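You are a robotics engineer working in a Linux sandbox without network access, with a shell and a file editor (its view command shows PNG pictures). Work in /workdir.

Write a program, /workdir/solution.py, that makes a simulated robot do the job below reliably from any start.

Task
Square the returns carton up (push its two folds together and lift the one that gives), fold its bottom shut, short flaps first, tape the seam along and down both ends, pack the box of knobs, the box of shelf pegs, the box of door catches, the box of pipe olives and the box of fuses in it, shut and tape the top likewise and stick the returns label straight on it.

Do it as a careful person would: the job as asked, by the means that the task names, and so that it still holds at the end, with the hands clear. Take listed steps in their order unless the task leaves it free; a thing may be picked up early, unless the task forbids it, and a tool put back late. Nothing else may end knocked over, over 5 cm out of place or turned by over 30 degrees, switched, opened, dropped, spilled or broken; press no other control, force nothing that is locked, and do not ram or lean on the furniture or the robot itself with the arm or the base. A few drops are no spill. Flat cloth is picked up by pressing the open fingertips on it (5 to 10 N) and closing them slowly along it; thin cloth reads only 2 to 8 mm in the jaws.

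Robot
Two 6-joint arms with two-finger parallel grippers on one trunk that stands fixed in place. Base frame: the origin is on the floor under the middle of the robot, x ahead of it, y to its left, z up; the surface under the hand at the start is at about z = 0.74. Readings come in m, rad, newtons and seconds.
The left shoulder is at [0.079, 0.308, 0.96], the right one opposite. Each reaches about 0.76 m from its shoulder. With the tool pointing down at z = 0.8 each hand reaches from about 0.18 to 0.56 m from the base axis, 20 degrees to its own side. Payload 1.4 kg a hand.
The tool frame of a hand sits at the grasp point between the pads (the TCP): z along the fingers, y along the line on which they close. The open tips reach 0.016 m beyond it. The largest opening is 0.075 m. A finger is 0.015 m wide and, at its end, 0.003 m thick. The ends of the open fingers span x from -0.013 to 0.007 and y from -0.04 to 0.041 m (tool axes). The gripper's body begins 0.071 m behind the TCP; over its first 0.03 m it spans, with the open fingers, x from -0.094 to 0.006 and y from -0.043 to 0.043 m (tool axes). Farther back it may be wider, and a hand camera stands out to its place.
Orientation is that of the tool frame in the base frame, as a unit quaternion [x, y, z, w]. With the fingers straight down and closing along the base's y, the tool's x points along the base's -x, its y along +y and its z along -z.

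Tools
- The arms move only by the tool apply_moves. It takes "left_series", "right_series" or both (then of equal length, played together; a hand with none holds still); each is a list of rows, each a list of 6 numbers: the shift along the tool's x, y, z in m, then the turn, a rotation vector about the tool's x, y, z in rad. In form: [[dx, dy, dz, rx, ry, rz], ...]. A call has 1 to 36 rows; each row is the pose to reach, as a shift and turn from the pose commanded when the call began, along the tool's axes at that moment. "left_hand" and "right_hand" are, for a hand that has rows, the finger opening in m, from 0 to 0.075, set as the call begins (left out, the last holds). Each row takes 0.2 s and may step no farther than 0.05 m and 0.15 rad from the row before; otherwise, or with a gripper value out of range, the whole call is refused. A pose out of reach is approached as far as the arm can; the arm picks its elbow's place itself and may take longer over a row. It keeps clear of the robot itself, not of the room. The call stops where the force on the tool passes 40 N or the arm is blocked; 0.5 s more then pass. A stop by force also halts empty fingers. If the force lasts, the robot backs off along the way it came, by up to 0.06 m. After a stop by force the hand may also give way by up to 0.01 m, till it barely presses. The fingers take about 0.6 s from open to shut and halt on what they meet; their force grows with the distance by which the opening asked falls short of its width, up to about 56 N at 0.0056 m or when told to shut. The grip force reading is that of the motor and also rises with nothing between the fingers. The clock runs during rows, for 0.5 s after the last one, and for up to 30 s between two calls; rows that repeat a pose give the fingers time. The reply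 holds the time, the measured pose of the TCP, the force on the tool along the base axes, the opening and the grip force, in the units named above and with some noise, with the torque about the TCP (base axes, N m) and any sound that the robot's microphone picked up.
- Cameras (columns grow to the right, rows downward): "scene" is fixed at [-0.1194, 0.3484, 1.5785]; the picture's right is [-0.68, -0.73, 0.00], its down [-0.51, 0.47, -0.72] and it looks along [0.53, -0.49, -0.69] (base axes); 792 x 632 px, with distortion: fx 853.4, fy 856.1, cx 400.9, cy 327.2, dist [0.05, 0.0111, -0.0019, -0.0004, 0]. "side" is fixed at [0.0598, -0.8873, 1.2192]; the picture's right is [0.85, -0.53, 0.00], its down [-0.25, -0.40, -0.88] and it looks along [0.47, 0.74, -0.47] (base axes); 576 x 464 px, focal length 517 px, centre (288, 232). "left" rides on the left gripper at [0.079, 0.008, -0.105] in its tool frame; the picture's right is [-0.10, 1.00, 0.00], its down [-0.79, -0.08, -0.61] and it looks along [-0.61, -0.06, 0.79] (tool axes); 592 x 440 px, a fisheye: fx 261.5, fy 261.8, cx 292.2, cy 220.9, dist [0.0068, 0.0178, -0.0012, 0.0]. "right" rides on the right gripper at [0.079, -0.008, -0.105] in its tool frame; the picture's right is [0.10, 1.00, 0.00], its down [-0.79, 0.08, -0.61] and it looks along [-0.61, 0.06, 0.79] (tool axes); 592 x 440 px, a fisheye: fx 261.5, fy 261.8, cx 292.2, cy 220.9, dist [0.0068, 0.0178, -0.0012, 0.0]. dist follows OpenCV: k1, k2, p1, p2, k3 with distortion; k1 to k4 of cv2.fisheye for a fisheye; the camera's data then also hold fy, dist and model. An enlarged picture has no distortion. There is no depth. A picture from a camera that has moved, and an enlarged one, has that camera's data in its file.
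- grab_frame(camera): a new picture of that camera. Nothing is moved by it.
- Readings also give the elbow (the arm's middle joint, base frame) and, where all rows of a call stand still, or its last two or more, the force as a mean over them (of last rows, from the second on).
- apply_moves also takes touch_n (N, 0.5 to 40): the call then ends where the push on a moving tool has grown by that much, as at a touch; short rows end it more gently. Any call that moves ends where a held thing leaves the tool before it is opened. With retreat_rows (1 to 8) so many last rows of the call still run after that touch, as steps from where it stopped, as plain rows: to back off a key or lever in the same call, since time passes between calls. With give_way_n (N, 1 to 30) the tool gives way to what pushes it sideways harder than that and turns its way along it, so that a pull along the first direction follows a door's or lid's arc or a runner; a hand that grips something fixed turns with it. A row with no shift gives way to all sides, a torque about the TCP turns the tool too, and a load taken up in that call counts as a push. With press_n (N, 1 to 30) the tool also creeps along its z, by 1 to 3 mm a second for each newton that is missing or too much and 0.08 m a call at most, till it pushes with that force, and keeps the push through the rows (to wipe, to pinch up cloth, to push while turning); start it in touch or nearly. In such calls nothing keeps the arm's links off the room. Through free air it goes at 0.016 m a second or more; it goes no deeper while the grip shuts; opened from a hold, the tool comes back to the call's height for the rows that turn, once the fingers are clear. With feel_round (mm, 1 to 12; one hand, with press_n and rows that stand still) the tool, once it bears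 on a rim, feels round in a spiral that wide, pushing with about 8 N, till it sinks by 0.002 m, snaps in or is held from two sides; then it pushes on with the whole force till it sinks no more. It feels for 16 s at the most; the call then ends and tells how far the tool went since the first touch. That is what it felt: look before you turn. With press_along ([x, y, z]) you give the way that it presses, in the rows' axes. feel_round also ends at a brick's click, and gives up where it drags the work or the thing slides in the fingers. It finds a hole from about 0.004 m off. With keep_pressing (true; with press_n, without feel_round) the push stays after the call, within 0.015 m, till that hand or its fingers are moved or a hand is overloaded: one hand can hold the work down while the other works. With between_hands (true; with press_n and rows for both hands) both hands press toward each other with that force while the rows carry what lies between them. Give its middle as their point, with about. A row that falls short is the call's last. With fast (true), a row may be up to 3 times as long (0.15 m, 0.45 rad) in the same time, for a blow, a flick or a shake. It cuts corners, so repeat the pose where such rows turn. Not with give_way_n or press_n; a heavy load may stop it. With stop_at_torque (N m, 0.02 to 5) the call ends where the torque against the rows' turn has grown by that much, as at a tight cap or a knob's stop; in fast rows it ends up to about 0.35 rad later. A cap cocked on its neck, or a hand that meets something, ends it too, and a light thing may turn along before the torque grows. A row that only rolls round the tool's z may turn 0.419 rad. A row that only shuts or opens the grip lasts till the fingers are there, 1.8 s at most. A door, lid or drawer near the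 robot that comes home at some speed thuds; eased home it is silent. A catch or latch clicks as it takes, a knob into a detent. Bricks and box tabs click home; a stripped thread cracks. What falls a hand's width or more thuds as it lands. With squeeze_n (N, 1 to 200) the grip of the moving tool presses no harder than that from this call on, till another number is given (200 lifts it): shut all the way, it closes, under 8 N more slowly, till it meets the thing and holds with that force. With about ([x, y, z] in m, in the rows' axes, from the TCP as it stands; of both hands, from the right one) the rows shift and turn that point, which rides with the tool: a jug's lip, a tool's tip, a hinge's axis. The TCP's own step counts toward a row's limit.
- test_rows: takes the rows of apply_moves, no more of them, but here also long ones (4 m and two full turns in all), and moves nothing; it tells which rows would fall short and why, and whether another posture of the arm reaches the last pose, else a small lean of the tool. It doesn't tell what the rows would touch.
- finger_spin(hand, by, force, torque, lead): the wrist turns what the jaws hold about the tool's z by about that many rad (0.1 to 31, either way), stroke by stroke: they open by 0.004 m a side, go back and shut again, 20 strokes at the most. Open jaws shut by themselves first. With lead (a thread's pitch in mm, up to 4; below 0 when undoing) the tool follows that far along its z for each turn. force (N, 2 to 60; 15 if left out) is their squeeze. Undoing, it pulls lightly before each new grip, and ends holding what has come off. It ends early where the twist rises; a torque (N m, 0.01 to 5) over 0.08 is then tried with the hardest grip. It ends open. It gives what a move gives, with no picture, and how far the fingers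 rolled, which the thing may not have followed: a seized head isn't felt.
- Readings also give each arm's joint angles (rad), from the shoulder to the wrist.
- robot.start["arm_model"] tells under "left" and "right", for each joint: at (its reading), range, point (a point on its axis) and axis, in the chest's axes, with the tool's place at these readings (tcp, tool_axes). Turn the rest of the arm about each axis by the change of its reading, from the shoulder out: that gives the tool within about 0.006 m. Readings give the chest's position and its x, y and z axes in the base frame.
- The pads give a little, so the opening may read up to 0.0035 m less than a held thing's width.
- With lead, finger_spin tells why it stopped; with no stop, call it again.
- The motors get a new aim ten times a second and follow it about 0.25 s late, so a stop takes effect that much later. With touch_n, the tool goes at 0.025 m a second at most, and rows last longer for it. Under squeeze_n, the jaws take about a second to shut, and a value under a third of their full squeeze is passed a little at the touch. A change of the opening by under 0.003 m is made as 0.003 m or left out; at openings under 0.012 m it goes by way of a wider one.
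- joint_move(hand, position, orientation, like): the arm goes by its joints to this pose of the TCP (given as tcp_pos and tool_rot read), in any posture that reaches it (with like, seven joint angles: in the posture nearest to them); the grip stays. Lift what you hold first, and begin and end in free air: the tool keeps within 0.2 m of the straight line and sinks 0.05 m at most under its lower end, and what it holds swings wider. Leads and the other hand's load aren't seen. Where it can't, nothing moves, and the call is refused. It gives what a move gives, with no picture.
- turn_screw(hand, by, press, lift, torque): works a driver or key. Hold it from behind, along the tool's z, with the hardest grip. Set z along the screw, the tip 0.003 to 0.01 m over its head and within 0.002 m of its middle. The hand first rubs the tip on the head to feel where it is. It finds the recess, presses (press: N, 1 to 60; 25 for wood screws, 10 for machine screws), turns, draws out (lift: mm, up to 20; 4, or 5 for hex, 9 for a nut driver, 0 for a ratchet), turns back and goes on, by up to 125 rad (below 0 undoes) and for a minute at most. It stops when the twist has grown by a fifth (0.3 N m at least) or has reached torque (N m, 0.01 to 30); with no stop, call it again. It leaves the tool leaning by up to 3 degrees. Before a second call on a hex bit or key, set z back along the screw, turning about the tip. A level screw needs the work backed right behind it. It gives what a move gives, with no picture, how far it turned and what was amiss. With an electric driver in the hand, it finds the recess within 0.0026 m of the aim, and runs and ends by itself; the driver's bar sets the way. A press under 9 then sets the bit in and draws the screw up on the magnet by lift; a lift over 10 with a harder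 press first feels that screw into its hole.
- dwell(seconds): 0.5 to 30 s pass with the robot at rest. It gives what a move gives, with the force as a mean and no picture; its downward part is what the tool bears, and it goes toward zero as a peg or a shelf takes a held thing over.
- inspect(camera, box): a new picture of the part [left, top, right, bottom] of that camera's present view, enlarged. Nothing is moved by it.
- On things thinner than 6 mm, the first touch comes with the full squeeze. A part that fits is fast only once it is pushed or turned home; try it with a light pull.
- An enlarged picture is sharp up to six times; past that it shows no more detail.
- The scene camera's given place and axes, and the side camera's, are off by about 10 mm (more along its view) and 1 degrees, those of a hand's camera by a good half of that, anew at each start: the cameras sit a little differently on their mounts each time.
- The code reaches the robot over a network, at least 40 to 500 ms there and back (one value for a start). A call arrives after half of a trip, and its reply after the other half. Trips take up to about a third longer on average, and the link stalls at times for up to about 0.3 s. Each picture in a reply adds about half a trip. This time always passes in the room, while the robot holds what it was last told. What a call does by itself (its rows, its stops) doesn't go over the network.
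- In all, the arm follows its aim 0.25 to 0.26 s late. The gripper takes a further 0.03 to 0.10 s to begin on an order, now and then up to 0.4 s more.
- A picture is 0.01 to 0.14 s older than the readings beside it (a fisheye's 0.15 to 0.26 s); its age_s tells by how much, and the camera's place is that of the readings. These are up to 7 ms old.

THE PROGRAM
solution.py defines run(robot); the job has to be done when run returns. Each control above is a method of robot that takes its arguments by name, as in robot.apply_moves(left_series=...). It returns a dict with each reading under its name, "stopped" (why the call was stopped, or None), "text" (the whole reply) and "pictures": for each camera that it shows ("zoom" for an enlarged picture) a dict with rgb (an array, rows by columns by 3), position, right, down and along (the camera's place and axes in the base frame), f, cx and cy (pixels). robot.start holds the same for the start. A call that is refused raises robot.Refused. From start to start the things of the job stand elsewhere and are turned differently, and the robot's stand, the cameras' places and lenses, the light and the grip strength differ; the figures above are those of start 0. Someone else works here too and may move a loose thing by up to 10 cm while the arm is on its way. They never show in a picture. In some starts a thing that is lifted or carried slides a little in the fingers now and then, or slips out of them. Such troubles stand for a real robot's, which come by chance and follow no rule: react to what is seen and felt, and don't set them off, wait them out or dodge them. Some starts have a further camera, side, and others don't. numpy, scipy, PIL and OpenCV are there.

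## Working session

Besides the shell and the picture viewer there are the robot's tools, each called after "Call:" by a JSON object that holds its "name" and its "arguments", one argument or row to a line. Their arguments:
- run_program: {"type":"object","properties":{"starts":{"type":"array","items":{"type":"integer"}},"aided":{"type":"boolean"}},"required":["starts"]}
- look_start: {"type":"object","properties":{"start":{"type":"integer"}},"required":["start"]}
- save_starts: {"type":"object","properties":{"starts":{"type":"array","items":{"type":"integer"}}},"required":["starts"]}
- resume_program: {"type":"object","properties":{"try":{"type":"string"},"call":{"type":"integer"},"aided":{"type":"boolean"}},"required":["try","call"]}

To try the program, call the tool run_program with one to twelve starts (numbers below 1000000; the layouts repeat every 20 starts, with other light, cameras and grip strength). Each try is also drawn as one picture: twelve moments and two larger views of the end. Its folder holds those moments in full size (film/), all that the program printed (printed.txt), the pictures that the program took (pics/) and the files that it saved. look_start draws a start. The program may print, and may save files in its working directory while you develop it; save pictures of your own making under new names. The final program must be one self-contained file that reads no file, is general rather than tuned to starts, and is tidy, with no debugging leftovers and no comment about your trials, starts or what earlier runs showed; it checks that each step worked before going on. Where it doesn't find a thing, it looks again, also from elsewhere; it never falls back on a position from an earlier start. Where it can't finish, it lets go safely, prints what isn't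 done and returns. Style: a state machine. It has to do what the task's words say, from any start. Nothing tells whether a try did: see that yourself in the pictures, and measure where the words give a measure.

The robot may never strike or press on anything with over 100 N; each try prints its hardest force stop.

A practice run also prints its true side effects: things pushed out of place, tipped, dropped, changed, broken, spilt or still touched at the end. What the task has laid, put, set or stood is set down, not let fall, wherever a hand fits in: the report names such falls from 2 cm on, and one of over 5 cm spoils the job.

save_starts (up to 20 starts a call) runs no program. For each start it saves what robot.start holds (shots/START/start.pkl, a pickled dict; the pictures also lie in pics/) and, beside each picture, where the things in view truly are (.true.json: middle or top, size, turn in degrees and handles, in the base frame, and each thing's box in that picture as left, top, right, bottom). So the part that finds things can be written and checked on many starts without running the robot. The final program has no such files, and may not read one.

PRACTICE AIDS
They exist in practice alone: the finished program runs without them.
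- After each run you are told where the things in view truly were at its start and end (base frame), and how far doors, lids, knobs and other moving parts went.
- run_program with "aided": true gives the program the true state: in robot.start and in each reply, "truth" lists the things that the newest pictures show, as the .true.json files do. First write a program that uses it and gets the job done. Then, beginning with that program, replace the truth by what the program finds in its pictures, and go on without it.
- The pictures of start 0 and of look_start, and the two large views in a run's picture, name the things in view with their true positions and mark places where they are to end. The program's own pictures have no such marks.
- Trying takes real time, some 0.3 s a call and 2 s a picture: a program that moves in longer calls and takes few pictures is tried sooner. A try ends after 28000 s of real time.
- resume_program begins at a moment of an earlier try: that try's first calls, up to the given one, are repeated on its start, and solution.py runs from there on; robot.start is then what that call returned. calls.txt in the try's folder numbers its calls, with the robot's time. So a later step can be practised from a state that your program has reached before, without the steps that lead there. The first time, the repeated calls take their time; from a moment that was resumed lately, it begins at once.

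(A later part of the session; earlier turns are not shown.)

```bash
cd /workdir && cat src/f_eyes.py src/g_bench.py
```

```text
# ----------------------------------------------------------------------------
# Knowing where things are. One Kalman filter holds the errors of both arms and of the fixed cameras,
# and the carton, which is what they are measured by.
# ----------------------------------------------------------------------------
SPAN = {"left": slice(0, 17), "right": slice(17, 34), "scene": slice(34, 40), "side": slice(40, 46)}
CARTON = slice(46, 61)
ARM_DOUBT = np.concatenate([[0.01] * 3, [0.015] * 2, rad([1, 1, 1, 4, 2, 4]), [0.006] * 3, [0.01] * 3])
CAMERA_DOUBT = vec(0.012, 0.012, 0.012, 0.015, 0.015, 0.015)
HAND_PLAY = vec(0.0015, 0.0015, 0.0015, 0.004, 0.004, 0.004)


def doubt(shift, turn, height=0.001, tilt=0.004):
    """How far off a pose may be."""
    return vec(shift, shift, height, tilt, tilt, turn)


def carton_doubt(shift, turn, shear=0.02, flaps=None, **more):
    """How far off the carton may be; flaps tells it for some of those at its upper end."""
    return np.concatenate([doubt(shift, turn, **more), [shear], [(flaps or {}).get(side, 0.03) for side in range(4)], [0.02] * 4])


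def nudge_between(A, B):
    return np.concatenate([origin(B) - origin(A), rotvec(B[..., :3, :3] @ np.swapaxes(A[..., :3, :3], -1, -2))], -1)


def ground(x_range, y_range, z, step):
    """A level grid of points."""
    xs, ys = (np.arange(low, high + 1e-6, step) for low, high in (x_range, y_range))
    return vec(xs[:, None], ys, z)


def mosaic(views, P, colour, blocks=()):
    """How much of a colour the views see at each of some points, and how many views see it."""
    total, count = np.zeros((2, *P.shape[:-1]))
    for view in views:
        tones, seen = view.sample(P, blocks)
        total, count = total + colour(tones) * seen, count + seen
    return total / (count + 0.2), count


class Eyes:
    def __init__(self, motion):
        self.motion, self.arms = motion, motion.arms
        self.errors = np.zeros(CARTON.start)
        self.cov = np.diag(np.concatenate([ARM_DOUBT, ARM_DOUBT, CAMERA_DOUBT, CAMERA_DOUBT, np.zeros(15)]) ** 2)
        self.carton = None
        pictures = motion.robot.start["pictures"]
        self.fixed = {name: self.view(pictures[name], name) for name in ("scene", "side") if name in pictures}
        if self.fixed.get("side") and getattr(motion.robot, "no_side", False): del self.fixed["side"]  # DEV

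    def take(self, camera, P=None):
        """A new view; with some points, an enlarged one that holds them."""
        if P is None:
            reply = self.motion.robot.grab_frame(camera=camera)
        else:
            whole = self.aligned(self.fixed[camera])
            uv = whole.project(P)
            middle = np.clip((uv.min(0) + uv.max(0)) / 2, 0, whole.size)
            half = whole.size * np.clip((np.ptp(uv, axis=0) / whole.size).max() / 2 + 0.06, 0.1, 0.5)
            middle = np.clip(middle, half, whole.size - half)
            reply = self.motion.robot.inspect(camera=camera, box=[int(v) for v in (*middle - half, *middle + half)])
        self.truth = {t["name"]: t for t in reply.get("truth", [])}  # DEV
        return self.view(next(iter(reply["pictures"].values())), camera)

    def view(self, picture, camera):
        view = View(picture, camera)
        view.arms = {hand: (arm.joints, arm.width, arm.held) for hand, arm in self.arms.items()}
        if camera in HANDS:
            view.mounted = inv(self.arms[camera].reported) @ view.given
        view.call = self.motion.calls()  # DEV
        return self.aligned(view)

    @staticmethod
    def camera(view, errors):
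        if view.camera in HANDS:
            return Linkage(view.camera, errors).camera(view.arms[view.camera][0], view.mounted)
        return nudged(view.given, errors)

    def aligned(self, view):
        """The view with its camera, and the robot in it, where they are now thought to have been."""
        view.T = self.camera(view, self.errors[SPAN[view.camera]])
        balls = {hand: np.column_stack(self.arms[hand].linkage.balls(*state)) for hand, state in view.arms.items()}
        view.screen = np.vstack([np.delete(b, CAMERA, 0) if hand == view.camera else b for hand, b in balls.items()])
        return view

    def expect(self, carton, sigma):
        """Says where the carton should be now, and how far off that may be."""
        self.carton = carton
        self.cov[CARTON], self.cov[:, CARTON] = 0, 0
        self.cov[CARTON, CARTON] = np.diag(sigma ** 2)
        self.motion.room["carton"] = carton.blocks()

    def loosen(self, sigma):
        self.cov[CARTON, CARTON] += np.diag(sigma ** 2)

    def fit(self, views, others=(), **options):
        """The carton fitted to some views, without yet being believed."""
        M = np.zeros((6 * len(views) + 15, len(self.cov)))
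        M[-15:, CARTON] = np.eye(15)
        play = np.zeros(len(M))
        for i, view in enumerate(map(self.aligned, views)):
            errors = self.errors[SPAN[view.camera]]
            moved = np.array([self.camera(view, errors + 1e-5 * e) for e in np.eye(len(errors))])
            M[6 * i:6 * i + 6, SPAN[view.camera]] = nudge_between(view.T, moved).T / 1e-5
            play[6 * i:6 * i + 6] = HAND_PLAY * (1 if view.camera in HANDS else 0.15)
        cov = M @ self.cov @ M.T + np.diag(play ** 2 + 1e-11)
        fit = Fit(views, self.carton, cov, others, **options)
        fit.M, fit.cov = M, cov
        return fit

    def believe(self, fit):
        spread = self.cov @ fit.M.T
        self.errors = self.errors + (spread @ np.linalg.solve(fit.cov, fit.change))[:CARTON.start]
        told = np.linalg.solve(np.eye(len(fit.cov)) + fit.information @ fit.cov, fit.information)
        self.cov -= spread @ (told + told.T) @ spread.T / 2
        self.carton = fit.thing
        self.motion.room["carton"] = self.carton.blocks()
        for hand, arm in self.arms.items():
            arm.linkage = Linkage(hand, self.errors[SPAN[hand]])

    def pin(self):
        """Lets the carton's present place and heading define the frame that everything is counted in."""
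        known = CARTON.start + np.array([0, 1, 5])
        self.cov -= self.cov[:, known] @ np.linalg.solve(self.cov[np.ix_(known, known)], self.cov[known])

    def gains(self, hand, Q):
        """How much a look from each of some postures would tell of an arm's errors."""
        errors = self.errors[SPAN[hand]]
        moved = np.array([Linkage(hand, errors + 1e-5 * e).camera(Q) for e in np.eye(17)])
        M = np.moveaxis(nudge_between(Linkage(hand, errors).camera(Q), moved) / 1e-5 / (2 * HAND_PLAY), 0, -1)
        return np.linalg.slogdet(np.eye(6) + M @ self.cov[SPAN[hand], SPAN[hand]] @ np.swapaxes(M, 1, 2))[1]

    def refine(self, thing, views, sigma, others=(), **options):
        """A thing other than the carton, fitted to the views that show it best."""
        P = corners(thing.blocks())
        worth = [view.sample(P, others)[1].mean() ** 2 * math.sqrt(view.f[0]) / norm(origin(view.T) - P.mean(0)) for view in views]
        views = [views[i] for i in np.argsort(worth)[::-1][:3]]
        play = [HAND_PLAY * (0.4 if view.camera in HANDS else 1) for view in views]
        return Fit(views, thing, np.diag(np.concatenate([*play, sigma]) ** 2), others, **options)

    def locate(self, thing, views, x_range, y_range, others=()):
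        """Finds a thing by its colour within some bounds, at its height and turned any way; or None."""
        step, z = 0.005, origin(thing.T)[2]
        P = ground(x_range, y_range, z, step)
        shown = mosaic(views, P, thing.colour, others)[0]
        blobs = ndimage.gaussian_filter(shown, 0.018 / step) - ndimage.gaussian_filter(shown, 0.06 / step)
        peaks = np.flatnonzero((blobs == ndimage.maximum_filter(blobs, 13)) & (blobs > max(0.01, 0.3 * blobs.max())))
        centred = thing.placed(pose(-thing.heart))
        body = np.concatenate([at(T, np.hstack(choices(*[np.linspace(-0.9, 0.9, 6)] * 2, [0])) * half)
                               for T, half in centred.blocks()[:2]])
        line = np.arange(-8, 9) * step
        dx, dy, yaw = choices(line, line, np.arange(0, thing.period, rad(10)))
        cells = np.moveaxis(at(lying(dx, dy, 0, yaw), body)[..., :2] / step + 50, -1, 0)
        fits = []
        for x, y, _ in P.reshape(-1, 3)[peaks[np.argsort(-blobs.flat[peaks])[:3]]]:
            patch = np.array([ground((x - 0.25, x + 0.25), (y - 0.25, y + 0.25), z + k * thing.size[2], step) for k in (-0.4, 0.4)])
            cover = ndimage.map_coordinates(mosaic(views, patch, thing.surface, others)[0].mean(0), cells, order=1).mean(1)
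            for _ in range(4):
                k = int(np.argmax(cover))
                guess = thing.placed(lying(x + dx[k, 0], y + dy[k, 0], z, yaw[k, 0]) @ centred.T)
                fits.append(self.refine(guess, views, doubt(0.006, 0.12), others, starts=(16, 4)))
                cover[((np.hypot(dx - dx[k], dy - dy[k]) < 0.016) & (np.abs(wrap(yaw - yaw[k], thing.period)) < 0.4))[:, 0]] = 0
            if max(fit.share for fit in fits) > 0.65:
                break
        best = max(fits, key=lambda fit: (fit.share - 0.2) * math.sqrt(fit.count), default=None)
        if best:
            best = self.refine(best.thing, views, doubt(0.003, 0.06), others, starts=(16, 1))
        self.last = best  # DEV
        return thing.placed(level(best.thing.T, z)) if best and best.count >= 12 and best.share > 0.33 else None


# ----------------------------------------------------------------------------
# What all steps share: looking, making way, picking up and putting down.
# ----------------------------------------------------------------------------
class Moved(Trouble):
    """A thing is not where it was when the step was planned."""


def best(score, why, least=0.0):
    """The index of the best of some choices, if that is good enough."""
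    k = int(np.argmax(score))
    note(f"  plan {why}: {score[k]:.4f} ({int((score > least).sum())} of {len(score)})")  # DEV
    if score[k] < least:
        raise Trouble(f"the arms can't {why}")
    return k


def hovering(T, by=0.06):
    """A tool drawn off its work, half up and half back."""
    return shifted(T, times(by, unit(Z - axis(T, 2))))


def over(T, by):
    """The same, but in the plane of the jaws."""
    up = Z - times(axis(T, 1) @ Z, axis(T, 1))
    return shifted(T, times(by, unit(up - axis(T, 2))))


def gazes(target, distances):
    """Tool poses from which a hand's camera has a point in plain sight, beside the fingers."""
    azimuth, height, roll, far = choices(rad(np.arange(0, 360, 20)), rad([28, 42, 56, 70, 84]),
                                         rad(np.arange(0, 360, 30)), distances)
    ray = aimed(azimuth, math.pi / 2 - height, roll)
    return pose(target - times(far, ray[..., 2]), ray @ rot(X, rad(-22))) @ inv(HAND_CAMERA)


class Bench(Motion):
    """The robot at its bench, and what it knows of the things there."""

    def __init__(self, robot):
        super().__init__(robot)
        self.things = {}
        self.holding = {}

    @property
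    def carton(self):
        return self.eyes.carton

    def enter(self, name, thing):
        """Notes where a thing lies."""
        self.things[name] = thing
        self.room[name] = thing.bounds()

    def screens(self, *but):
        """What may hide a thing from a camera."""
        return self.blocks((*FIXTURES, "card", "unseen", *but))

    def swept(self, hand, poses, width=0.0):
        """The balls of an arm in all of some poses."""
        middles, radii = self.arms[hand].balls(self.arms[hand].linkage.inverse(poses.reshape(-1, 4, 4))[0], width)
        return middles.reshape(-1, 3), np.tile(radii, len(middles))

    def vantage(self, hand, target, other, distances=(0.3, 0.38, 0.46), worth=None, solid=()):
        """A pose near the present one from which to look at a point, clear of the other arm's balls.
        Where there is none, the hand's parking pose."""
        arm = self.arms[hand]
        poses = gazes(target, distances)
        room = self.rate(hand, poses, arm.width, solid=solid, held=arm.held, other=other)
        poses, room = poses[room > 0.01, 0], room[room > 0.01]
        if not len(poses):
            return PARKED[hand]
        Q = arm.linkage.inverse(poses)[0]
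        score = 60 * np.minimum(room, 0.03) - 0.5 * joint_distance(Q, arm.joints) + 0.8 * axis(poses, 2) @ -Z
        score += 3 * np.minimum(SIDE[hand] * (origin(poses)[:, 1] - target[1]), 0.2)
        return poses[np.argmax(score + (worth(Q, poses) if worth else 0))]

    def approach(self, hand, poses, width=None, margin=0.025, sweep=()):
        """Takes a hand to the first of some poses. Before that, the other arm gets out of the way of all
        of them, and of the blocks that the work will sweep through."""
        arm, idle, poses = self.arms[hand], self.arms[OTHER[hand]], poses.reshape(-1, 4, 4)
        widest, sweep = max(arm.width, width or 0), [(T, half + 0.02) for T, half in sweep]
        way = self.way(hand, poses[0], widest, None, margin / 2)
        middles, radii = self.swept(hand, poses if way is None else chained(arm.linkage.forward(way[::-3]), poses), widest)
        if gaps_of(idle.balls(), [*self.blocks(FIXTURES), *sweep], other=(middles, radii + 0.015)) < 0.01:
            aside = self.vantage(idle.hand, origin(self.carton.T), (middles, radii + 0.02), solid=sweep)
            blocked = self.ways({idle.hand: aside}, {idle.hand: idle.width}, margin) is None
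            self.travel(PARKED if blocked else {idle.hand: aside})
        self.travel({hand: poses[0]}, None if width is None else {hand: width}, margin)

    def face(self, hand, point, normal, least):
        """Takes a hand's camera in front of a surface, near enough to its normal (a cosine) if it can."""
        self.travel({hand: self.vantage(hand, point, self.arms[OTHER[hand]].balls(), (0.22, 0.28, 0.36), lambda Q, T: (
            10 * np.minimum(unit(origin(T @ HAND_CAMERA) - point) @ normal, least)))})

    def stand_back(self, hands=HANDS):
        """Takes hands to where they see the carton."""
        target, goals = origin(self.carton.T), {}
        for hand in hands:
            other = OTHER[hand]
            balls = self.swept(other, goals[other], OPEN) if other in goals else self.arms[other].balls()
            goals[hand] = self.vantage(hand, target, balls)
        self.travel(goals)

    def views(self, P, hands=HANDS):
        """New views of some points, from the fixed cameras and from the hands that face them."""
        views = [self.eyes.take(name, P) for name in self.eyes.fixed]
        for arm in map(self.arms.get, hands):
            rays = unit(at(inv(arm.linkage.camera(arm.joints)), P))
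            if np.mean((rays[:, 2] > 0.55) & (rays[:, 1] < 0.3)) > 0.15:
                views.append(self.eyes.take(arm.hand))
        return views

    def watch(self, hands=HANDS, shapes=None):
        """Looks at the carton. Where it isn't as expected, searches for it, also in other shapes."""
        views, others = self.views(corners(self.carton.blocks()), hands), self.screens("carton")
        fit = self.eyes.fit(views, others)
        self.show("watch", views, fit)  # DEV
        if fit.share < 0.55:
            views = [self.eyes.take(name) for name in self.eyes.fixed] + [view for view in views if view.camera in HANDS]
            fit = self.seek(views, others, shapes or [self.carton], fit)
        fit = self.unfold(views, others, fit)
        if fit.share < 0.5 or fit.count < 40:
            raise Trouble("the carton isn't seen")
        self.eyes.believe(fit)
        self.views_seen = views

    def seek(self, views, others, shapes, fit):
        """The best fit of the carton in any of some shapes, anywhere near."""
        loose = carton_doubt(0.01, 0.06, 0.05, dict.fromkeys(range(4), 0.15), height=0.003)
        known = self.eyes.carton, self.eyes.cov.copy()
        for shape in shapes:
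            for guess in search(views[-3:], shape, 0.14, rad(np.arange(-36, 37, 4)), 3):
                self.eyes.expect(guess, loose)
                trial = self.eyes.fit(views, others, starts=(16, 4))
                if trial.evidence > fit.evidence + 10:
                    fit, known = trial, (guess, self.eyes.cov.copy())
        self.eyes.carton, self.eyes.cov = known
        self.show("seek", views, fit)  # DEV
        return fit

    def unfold(self, views, others, fit):
        """A better fit, where one of the upper flaps stands otherwise than it was thought to."""
        met, carton = np.concatenate(fit.met), fit.thing
        for side in range(4):
            own = met[fit.part == 3 * side + 1]
            if len(own) < 6 or np.mean(own > 0.3) > 0.45:
                continue
            angles = rad(np.arange(-20, 116, 4))
            scores = [sum(evidence(Outline(view, carton.folded([side], angle), others).met(1.5)) for view in views)
                      for angle in angles]
            carton = carton.folded([side], angles[int(np.argmax(scores))])
        if max(abs(angle - fit.thing.flaps[key]) for key, angle in carton.flaps.items()) < rad(6):
            return fit
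        known = self.eyes.carton, self.eyes.cov.copy()
        self.eyes.expect(carton, carton_doubt(0.004, 0.03, 0.03, dict.fromkeys(range(4), 0.06), height=0.002))
        trial = self.eyes.fit(views, others, starts=(8, 1))
        self.show("unfold", views, trial)  # DEV
        if trial.evidence > fit.evidence + 5:
            return trial
        self.eyes.carton, self.eyes.cov = known
        return fit

    def confirm_carton(self, hands=HANDS):
        """Looks at the carton once more before touching it."""
        before = self.carton.T
        self.eyes.loosen(carton_doubt(0.003, 0.015, 0.005))
        self.watch(hands)
        distance, angle = gap(before, self.carton.T)
        if distance > 0.02 or angle > 0.15:
            raise Moved("the carton has moved")

    def find(self, name):
        """Searches the table for a thing, from one place after another."""
        thing = self.things[name]
        middle = at(thing.T, thing.heart)
        self.room.pop(name, None)
        for reach, offset in ((0.15, None), (0.2, NOWHERE), (0.7, 0.15 * Y), (0.7, -0.15 * Y)):
            if offset is not None:
                hand = "left" if middle[1] + offset[1] > -0.1 else "right"
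                self.travel({hand: self.vantage(hand, middle + offset, self.arms[OTHER[hand]].balls())})
            views = [self.eyes.take(camera) for camera in (*self.eyes.fixed, *HANDS)]
            spans = [np.clip(middle[i] + vec(-reach, reach), *limits) for i, limits in enumerate(self.table)]
            found = self.eyes.locate(thing, views, *spans, self.screens())
            self.show("find " + name, views, self.eyes.last)  # DEV
            if found:
                return self.enter(name, found)
        self.room[name] = thing.bounds()
        raise Trouble(f"the {name} can't be found")

    def confirm(self, name, hand):
        """Looks at a thing from close by, before it is touched or after it has been put down."""
        thing = self.things[name]
        views = self.views(corners(thing.bounds()), [hand])
        fit = self.eyes.refine(thing, views, doubt(0.005, 0.1), self.screens(name), starts=(30, 4, 1))
        self.show("confirm " + name, views, fit)  # DEV
        if fit.share > 0.38 and fit.count >= 12:
            self.enter(name, fit.thing.placed(level(fit.thing.T, origin(thing.T)[2])))
        else:
            self.find(name)
        distance, angle = gap(thing.T, self.things[name].T)
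        return distance < 0.02 and angle < 0.3

    def grasp(self, hand, name, grip, opening, skew=0.0):
        """Grips a thing with the tool at a pose in the thing's frame; a skewed grip turns it into line."""
        def place():
            return self.things[name].T @ pose(R=rot(Z, skew)) @ grip

        self.approach(hand, chained(over(place(), 0.07), place()), opening)
        if not self.confirm(name, hand):
            raise Moved(f"the {name} has moved")
        thing, arm = self.things[name], self.arms[hand]
        self.move({hand: chained(over(place(), 0.045), place())})
        self.settle(hand)
        self.grip({hand: 0}, squeeze_n=thing.squeeze)
        across, size = np.abs(axis(grip, 1)), 2 * thing.bounds()[0][1]
        if not size[np.argmax(across)] - 0.008 < arm.width < across @ size + 0.008:
            raise Trouble(f"the {hand} hand has missed the {name}")
        balls = thing.balls()
        arm.take(thing.weight, at(inv(grip), thing.middle), np.column_stack([at(inv(grip), balls[:, :3]), balls[:, 3]]))
        self.holding[hand] = name, grip, arm.width
        del self.room[name]

    def pick(self, hand, name, grip, opening, skew=0.0):
        self.grasp(hand, name, grip, opening, skew)
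        self.move({hand: over(self.arms[hand].goal, 0.05)})
        self.check_hold(hand)

    def check_hold(self, hand):
        name, _, width = self.holding[hand]
        if self.arms[hand].width < width - 0.008:
            raise Slipped(f"the {name} has left the {hand} hand")

    def release(self, hand, place, opening):
        """Opens the hand where the thing that it holds has come to rest."""
        name = self.holding.pop(hand)[0]
        self.arms[hand].let_go()
        self.grip({hand: opening})
        self.enter(name, self.things[name].placed(place))

    def put(self, hand, place, opening):
        """Carries what a hand holds to a place on the table and leaves it there."""
        T = place @ self.holding[hand][1]
        self.approach(hand, chained(over(T, 0.05), T), margin=0.018)
        self.check_hold(hand)
        self.move({hand: chained(raised(T, 0.02), raised(T, 0.008))})
        self.leave(hand, place, opening)

    def leave(self, hand, place, opening):
        name, grip, _ = self.holding[hand]
        self.move({hand: raised(place @ grip, -0.003)}, speed=0.04)
        self.release(hand, place, opening)
        self.move({hand: over(place @ grip, vec(0.03, 0.07))}, speed=0.15, hold=1)
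        self.confirm(name, hand)

    def free_places(self, thing, places, margin, but=(), also=()):
        """At which of some places a thing stands on the table, with a margin to everything else."""
        P = at(places[:, None], spread(thing.placed(pose()).bounds()))
        foot = P[:, -25:]
        on = np.all([(foot[..., i] > low + 0.005) & (foot[..., i] < high - 0.005) for i, (low, high) in enumerate(self.table)], (0, 2))
        on[on] = off_blocks(P[on], [*self.blocks((*FIXTURES, *but)), *also]).min(1) > margin
        return on
```

```bash
cd /workdir && cat src/h_survey.py src/i_boxes.py
```

```text
# ----------------------------------------------------------------------------
# The survey: the flat carton shows the arms' errors, then everything else is found.
# ----------------------------------------------------------------------------
GUN, LABEL = "tape gun", "label"
WORK_AREA = (0.1, 0.9), (-0.9, 0.45)


def step_in(profile, places, low, high):
    """Where, between two bounds, a profile rises most."""
    rise = np.correlate(np.pad(profile, 8, "edge"), np.sign(np.arange(-8, 9)), "valid")
    return float(places[np.argmax(np.where((places > low) & (places < high), rise, -np.inf))])


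class Surveying(Bench):
    def survey(self):
        self.room = {**FIXTURES, "unseen": [block(pose((0.7, 0, TABLE)), 1.1, 3, 0.2), block(pose((0.9, 0, 1)), 0.56, 3, 0.6)]}
        for arm in self.arms.values():
            arm.linkage = AS_READ[arm.hand]
        self.find_flat_carton()
        views = self.calibrate()
        views += self.overview(vec(0.45, 0.14, TABLE), vec(0.48, -0.58, TABLE))
        views += [self.eyes.take(name) for name in self.eyes.fixed]
        for view in views[-len(self.eyes.fixed):]:
            if not self.learn_from(view) and view.camera == "scene" and len(Outline(view, self.carton).uv) > 60:
                raise Moved("the carton has moved")
        self.eyes.pin()
        del self.room["unseen"]
        self.find_table([self.eyes.aligned(view) for view in views])
        self.find_things(views)

    def find_flat_carton(self):
        for attempt in range(2):
            view = self.eyes.take("scene")
            fits = []
            for guess in search([view], flat_carton(0.45, -0.25, -SHUT), 0.26, rad(np.arange(-49, 50, 3.5))):
                self.eyes.expect(guess, carton_doubt(0.03, 0.04, 0.003, dict.fromkeys(range(4), 0.01)))
                fits.append((self.eyes.fit([view], starts=(24, 4, 1)), guess))
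            fit, guess = max(fits, key=lambda pair: pair[0].evidence)
            self.show("flat", [view], fit)  # DEV
            if fit.share > 0.65 and fit.count > 50:
                return self.eyes.believe(fit)
            self.travel(PARKED)
        raise Trouble("the carton isn't seen")

    def learn_from(self, view):
        fit = self.eyes.fit([view], starts=(100, 10, 1))
        self.show("learn", [view], fit)  # DEV
        good = fit.count > 45 and fit.share > 0.62
        if good:
            self.eyes.believe(fit)
        return good

    def calibrate(self):
        """Looks at the carton from the postures that tell most of the arms' errors."""
        views, learnt = [], dict.fromkeys(HANDS, 0)
        for turn in range(9):
            goals = {}
            for hand in HANDS[::1 if turn % 2 else -1]:
                target = origin(self.carton.T) + 0.05 * SIDE[hand] * Y
                other = self.swept(OTHER[hand], goals[OTHER[hand]], OPEN) if goals else None
                goals[hand] = self.vantage(hand, target, other, (0.27, 0.35, 0.43), lambda Q, T: (
                    (0.5 if turn else 0.05) * self.eyes.gains(hand, Q)
                    + 20 * np.minimum(SIDE[hand] * (origin(T)[:, 1] - target[1]) - 0.02, 0)))
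            self.travel(goals)
            self.robot.dwell(seconds=0.5)
            for hand in HANDS:
                views.append(self.eyes.take(hand))
                learnt[hand] += self.learn_from(views[-1])
            if min(learnt.values()) >= 5:
                return views
        raise Trouble("the hands' cameras don't make out the carton")

    def overview(self, *targets):
        """A view of a point from each hand."""
        left = self.vantage("left", targets[0], None, (0.34, 0.42), lambda Q, T: 3 * axis(T, 2) @ -Z)
        right = self.vantage("right", targets[1], self.swept("left", left, OPEN), (0.34, 0.42), lambda Q, T: 3 * axis(T, 2) @ -Z)
        self.travel({"left": left, "right": right})
        views = [self.eyes.take(hand) for hand in HANDS]
        for view in views:
            self.learn_from(view)
        return views

    def find_table(self, views):
        """Finds the table's front edge and its ends, and the card that stands on it."""
        P = ground(*WORK_AREA, TABLE, 0.005)
        xs, ys = P[:, 0, 0], P[0, :, 1]
        wood = mosaic(views, P, WOOD)[0]
        middle = origin(self.carton.T)
        front = step_in(wood[:, np.abs(ys - middle[1]) < 0.45].mean(1), xs, 0, middle[0] - 0.02)
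        across = wood[(xs > front + 0.02) & (xs < front + 0.35)].mean(0)
        self.table = (front, 0.9), (step_in(across, ys, -1, middle[1] - 0.35), step_in(-across, ys, middle[1] + 0.35, 1))
        parts, count = ndimage.label((mosaic(views, P, WHITE)[0] > 0.55) & (P[..., 0] > middle[0] + 0.1)
                                     & (np.abs(P[..., 1] - middle[1]) < 0.4))
        card = parts == 1 + np.argmax(np.bincount(parts.ravel(), minlength=2)[1:])
        wide = np.flatnonzero(card.sum(0) > 2)
        if len(wide) > 20:
            x, y = xs[card[:, wide].argmax(0)], ys[wide]
            half = len(y) // 3
            slope = np.median((x[half:] - x[:-half]) / (y[half:] - y[:-half]))
            y = y[np.abs(x - slope * y - np.median(x - slope * y)) < 0.02][[0, -1]].mean(), np.median(x - slope * y)
            foot = lying(y[1] + slope * y[0], y[0], TABLE, -math.atan(slope))
            self.room["card"] = [block(foot @ pose(R=rot(Y, rad(12))) @ pose((0.1, 0, 0.16)), 0.2, 0.46, 0.36)]
            note("card", origin(foot).round(3), deg(-math.atan(slope)).round())  # DEV
        note("table", np.round(self.table, 3).tolist())  # DEV

    def find_things(self, views):
        middle = origin(self.carton.T)
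        (front, back), (right, left) = self.table
        wanted = [(GUN, Gun(), (right, middle[1] - 0.1))] + [(name, Box(name), (middle[1], left)) for name in BOXES]
        for name, thing, across in wanted + [(LABEL, Label(), (middle[1] + 0.1, left))]:
            found = self.eyes.locate(thing, views, (front, back), across, self.blocks((*FIXTURES, "carton")))
            self.show("locate " + name, views, self.eyes.last)  # DEV
            if found:
                self.enter(name, found)
            else:
                self.things[name] = thing.placed(shifted(thing.T, vec(middle[0], np.mean(across), 0)))
        for name in [name for name in self.things if name not in self.room]:
            self.find(name)
        self.gun_home = self.things[GUN].T

    def enter(self, name, thing):
        if name == LABEL and axis(thing.T, 0)[0] < 0:
            thing = thing.placed(thing.T @ pose(R=rot(Z, math.pi)))
        super().enter(name, thing)


# ----------------------------------------------------------------------------
# The small boxes: out of the way first, into the carton later.
# ----------------------------------------------------------------------------
ANY_LEAN, UPRIGHT = rad([0, 15, 28, 37, 44, 50, 55]), rad([0, 6, 12])
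BITE = 0.018

# Three boxes go side by side and two on top of them, all in the middle of the carton, where the short
# flaps don't reach. For each: its place across the carton, the box under it, and the hand's lean off the wall.
STOWAGE = {"knobs": (0.051, None, rad(12)), "shelf pegs": (-0.003, None, 0.0), "door catches": (-0.054, None, rad(-13)),
           "pipe olives": (0.044, "knobs", rad(7)), "fuses": (-0.046, "door catches", rad(-8))}


def box_grips(box, leans, lengthwise=False, skews=(0,), stretch=(0,)):
    """Tool poses in a box's frame, the skews that they are taken with, and the opening for them.
    A stretched grip takes the box nearer to its top and to the end that faces the hand."""
    yaw, lean, roll, skew, stretch = choices(vec(0, math.pi) + lengthwise * SHUT, leans, (0, math.pi), skews, stretch)
    keep = (((lean > 0) | (roll == 0)) & ((lean > 0.7) | (stretch == 0)))[:, 0]
    back = stretch * (box.size[int(lengthwise)] / 2 - 0.012)
    p = times(box.size[2] / 2 - BITE + 0.006 * stretch + TIP[2] * np.cos(lean), Z) - times(back, heading(yaw))
    return pose(p, aimed(yaw, lean, roll))[keep], skew[keep], min(OPEN, box.size[1 - lengthwise] + 0.026)


def lean_of(T):
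    return np.arccos(np.clip(-T[..., 2, 2], -1, 1))


class Boxing(Surveying):
    def rate_grips(self, hand, name, poses, opening, but=(), solid=()):
        """How well a hand can come down on a box in each of some poses."""
        return self.rate(hand, chained(hovering(poses, 0.06), poses), opening, ("table", name, *but), solid,
                         touched=self.room["table"])

    def ways_to_pick(self, hand, name, leans, plain=False):
        """The best few ways for a hand to take a box, as (score, grip, opening, skew)."""
        box, ways = self.things[name], []
        for lengthwise in (False, True)[:1 if plain or box.size[0] > 0.066 else 2]:
            grips, skews, opening = box_grips(box, leans, lengthwise, rad([0, -12, 12] + [-24, 24] * (not lengthwise)), (0, 0.5, 1))
            room = self.rate_grips(hand, name, box.T @ pose(R=rot(Z, skews)) @ grips, opening)
            cost = lean_of(grips) + 3 * np.abs(skews) + lengthwise + 60 * norm(origin(grips)[..., :2])
            score = np.minimum(room, 0.012) - 0.003 * cost[:, 0]
            ways += [(score[k], grips[k, 0], opening, skews[k, 0]) for k in np.flatnonzero(room > 0.001)]
        return sorted(ways, key=lambda way: -way[0])

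    def reach_of(self, hand, name, places, leans, **room):
        """How well a hand could take a box from each of some places."""
        grips, _, opening = box_grips(self.things[name], leans)
        poses = (places[:, None, None] @ grips).reshape(-1, 1, 4, 4)
        return self.rate_grips(hand, name, poses, opening, **room).reshape(len(places), len(grips)).max(1)

    def spots(self, name, margin, but, also=()):
        """Free places on the table for a box."""
        box, ((front, _), (right, left)) = self.things[name], self.table
        x, y, yaw = choices(np.arange(front + 0.03, 0.7, 0.02), np.arange(max(right, -0.6), left, 0.02), rad(np.arange(0, 180, 30)))
        places = lying(x, y, origin(box.T)[2], yaw)[:, 0]
        gun = [(T, half + 0.04) for T, half in self.room[GUN]]
        places = places[self.free_places(box, places, margin, but, [*also, *gun])]
        return np.random.default_rng(0).permutation(places)[:900]

    def ranks(self, name, places, **room):
        """For a box at each of some places: 3 if the right hand can take it upright, 2 if it can by leaning,
        1 if only the left hand can, else 0."""
        ranks = np.zeros(len(places))
        for rank, hand, leans in ((3, "right", UPRIGHT[:2]), (2, "right", ANY_LEAN[1:]), (1, "left", ANY_LEAN)):
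            left = np.flatnonzero(ranks == 0)
            ranks[left[self.reach_of(hand, name, places[left], leans, **room) > 0.004]] = rank
        return ranks

    def plan_shuttle(self, name, places, worth):
        """The best way to take a box to one of some places with one hand, as (score, hand, way, place)."""
        places, worth = places[worth > 0], worth[worth > 0] - 0.01 * gap(places[worth > 0], self.things[name].T)[0]
        places, worth = np.concatenate([places, places @ pose(R=rot(Z, math.pi))]), np.tile(worth, 2)
        plans = [(-1, None, None, None)]
        for hand in HANDS * bool(len(places)):
            for way in self.ways_to_pick(hand, name, ANY_LEAN)[:8]:
                room = self.rate_grips(hand, name, (places @ way[1])[:, None], way[2])
                score = np.where(room > 0.003, way[0] + np.minimum(room, 0.015) + worth + 0.1, -1)
                plans.append((score.max(), hand, way, places[np.argmax(score)]))
        return max(plans, key=lambda plan: plan[0])

    def shuttle(self, name, plan):
        _, hand, (_, grip, opening, skew), place = plan
        note(f"  shuttle {name} by {hand} lean {deg(lean_of(grip)):.0f} skew {deg(skew):.0f} to", origin(place).round(3), deg(yaw_of(axis(place, 0))).round())  # DEV
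        self.pick(hand, name, grip, opening, skew)
        self.put(hand, place, opening)

    def loose_boxes(self):
        return [name for name in BOXES if name in self.room]

    def make_room(self, zone, opened, but=()):
        """Moves the boxes out of some blocks, to where they can be taken while the open carton stands as given."""
        def in_the_way(name):
            later = self.ranks(name, self.things[name].T[None], but=["carton", *BOXES], solid=opened.blocks())
            return off_blocks(spread(self.room[name]), zone).min() < 0.004 or not later[0]

        for _ in range(2 * len(BOXES)):
            waiting = [name for name in self.loose_boxes() if name not in but and in_the_way(name)]
            if not waiting:
                return
            for margin, name in [(margin, name) for margin in (0.028, 0.016) for name in waiting]:
                places = self.spots(name, margin, [name], zone)
                ranks = self.ranks(name, places, but=["carton"], solid=opened.blocks())
                plan = self.plan_shuttle(name, places, 0.01 * ranks)
                if plan[0] > 0:
                    self.shuttle(name, plan)
                    break
            else:
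                zone = zone + [block(self.things[name].T, 0.28, 0.28, 0.2) for name in waiting]
        raise Trouble(f"there is no way to move the {waiting[0]} aside")

    def slot(self, name):
        """Where a box is to lie, in the carton's frame."""
        across, under, _ = STOWAGE[name]
        floor = BOARD / 2 - HINGE[0] + (BOXES[under][0][2] if under else 0)
        return pose((0, across, floor + BOXES[name][0][2] / 2))

    def load(self):
        """The blocks of the boxes that are in the carton."""
        return [block(self.carton.T @ T, *BOXES[name][0]) for name, T in self.packed.items()]

    def lowering(self, name, grip):
        """Tool poses from over the flaps down to a box's place, for the box lying either way round."""
        across, _, lean = STOWAGE[name]
        size, slot = self.things[name].size, self.slot(name)
        half, pitch = choices((0, math.pi), np.linspace(-0.21, 0.21, 8 - 1))
        sink = np.array([0, 0.55, 0.8, 1])
        lift = (size[1] * abs(math.sin(lean)) + size[0] * np.abs(np.sin(pitch))) / 2
        top = HINGE[1] + FLAP + size[2] / 2 + 0.022
        p = vec(0, np.interp(sink, (0, 0.55, 1), (0.3, 0.6, 1)) * across, top + sink * (origin(slot)[2] + lift - top))
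        R = rot(X, lean * np.interp(sink, (0, 0.55, 1), (0, 0.45, 1))) @ rot(Y, pitch) @ rot(Z, half)
        return self.carton.T @ pose(p, R) @ grip, np.abs(pitch[:, 0])

    def plan_packing(self, name, ways):
        """The best of some ways to take a box such that the right hand can set it in the carton, or None."""
        plans = []
        for way in ways:
            poses, pitch = self.lowering(name, way[1])
            room = self.rate("right", poses, self.things[name].size[1], gripped=self.carton.blocks(), but=["carton"])
            score = np.where(room > -0.008, way[0] + np.minimum(room, 0.005) - 0.03 * pitch + 0.1, -1)
            plans.append((score.max(), way, int(np.argmax(score)), room[np.argmax(score)]))
        plan = max(plans, key=lambda plan: plan[0], default=(-1,))
        note("  packing", name, round(plan[0], 4), plan[2:])  # DEV
        return plan[1:3] if plan[0] > 0 else None

    def relay(self, name):
        """Brings a box to where the right hand can take it upright, or at least take it at all."""
        places = self.spots(name, 0.025, [name], [(T, half + 0.02) for T, half in self.room["carton"]])
        ranks = self.ranks(name, places)
        near = norm(origin(places) - SHOULDER["right"])
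        within_reach = bool(self.ways_to_pick("right", name, ANY_LEAN))
        plan = self.plan_shuttle(name, places, (ranks > 1 + within_reach) * (0.03 * ranks - 0.05 * np.abs(near - 0.46)))
        if plan[0] > 0:
            self.shuttle(name, plan)
        else:
            self.make_room([block(self.things[name].T, 0.28, 0.28, 0.2)], self.carton, [name])

    def pack(self, name):
        """Sets one box in its place in the carton."""
        for relays in range(4):
            plan = self.plan_packing(name, self.ways_to_pick("right", name, UPRIGHT, plain=True))
            if plan is not None:
                break
            if relays == 3:
                raise Trouble(f"the right hand can't pack the {name}")
            self.relay(name)
        (_, grip, opening, skew), k = plan
        self.pick("right", name, grip, opening, skew)
        self.approach("right", self.lowering(name, grip)[0][k], margin=0.018)
        self.confirm_carton()
        self.check_hold("right")
        poses, width = self.lowering(name, grip)[0][k], self.things[name].size[1]
        self.move({"right": chained(poses[:3], between(poses[2], poses[3], 0.6))})
        self.settle("right")
        self.move({"right": raised(poses[3], -0.003)}, speed=0.04, hold=1)
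        short = origin(self.arms["right"].now)[2] - origin(poses[3])[2]
        note(f"  {name} short by {short:.4f}")  # DEV
        if short > 0.016:
            self.move({"right": poses[::-1]})
            raise Trouble(f"the {name} has met something in the carton")
        self.release("right", self.carton.T @ self.slot(name), width + 0.007)
        del self.room[name]
        self.packed[name] = self.slot(name)
        self.move({"right": chained(backed(poses[3], 0.025), poses[1::-1])})
        self.check_packed(name)

    def check_packed(self, name):
        """Looks into the carton for a box."""
        box = self.things[name].placed(self.carton.T @ self.packed.pop(name))
        hiding = [*self.carton.blocks(), *self.load()]
        self.face("right", origin(box.T), Z, 0.97)
        view = self.eyes.take("right")
        P = at(self.carton.T, ground((-0.11, 0.11), (-0.08, 0.08), origin(self.slot(name))[2] + box.size[2] / 2, 0.004))
        shown = mosaic([view], P, box.colour, hiding)[0].sum() * 0.004 ** 2 / (box.size[0] * box.size[1])
        fit = self.eyes.refine(box, [view], doubt(0.005, 0.08, 0.003, 0.03), hiding, starts=(16, 1))
        self.show(f"packed {name} shown {shown:.2f}", [view], fit)  # DEV
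        if shown < 0.1:
            self.find(name)
            raise Slipped(f"the {name} isn't in the carton")
        self.packed[name] = inv(self.carton.T) @ (fit.thing.T if fit.share > 0.4 else box.T)
```

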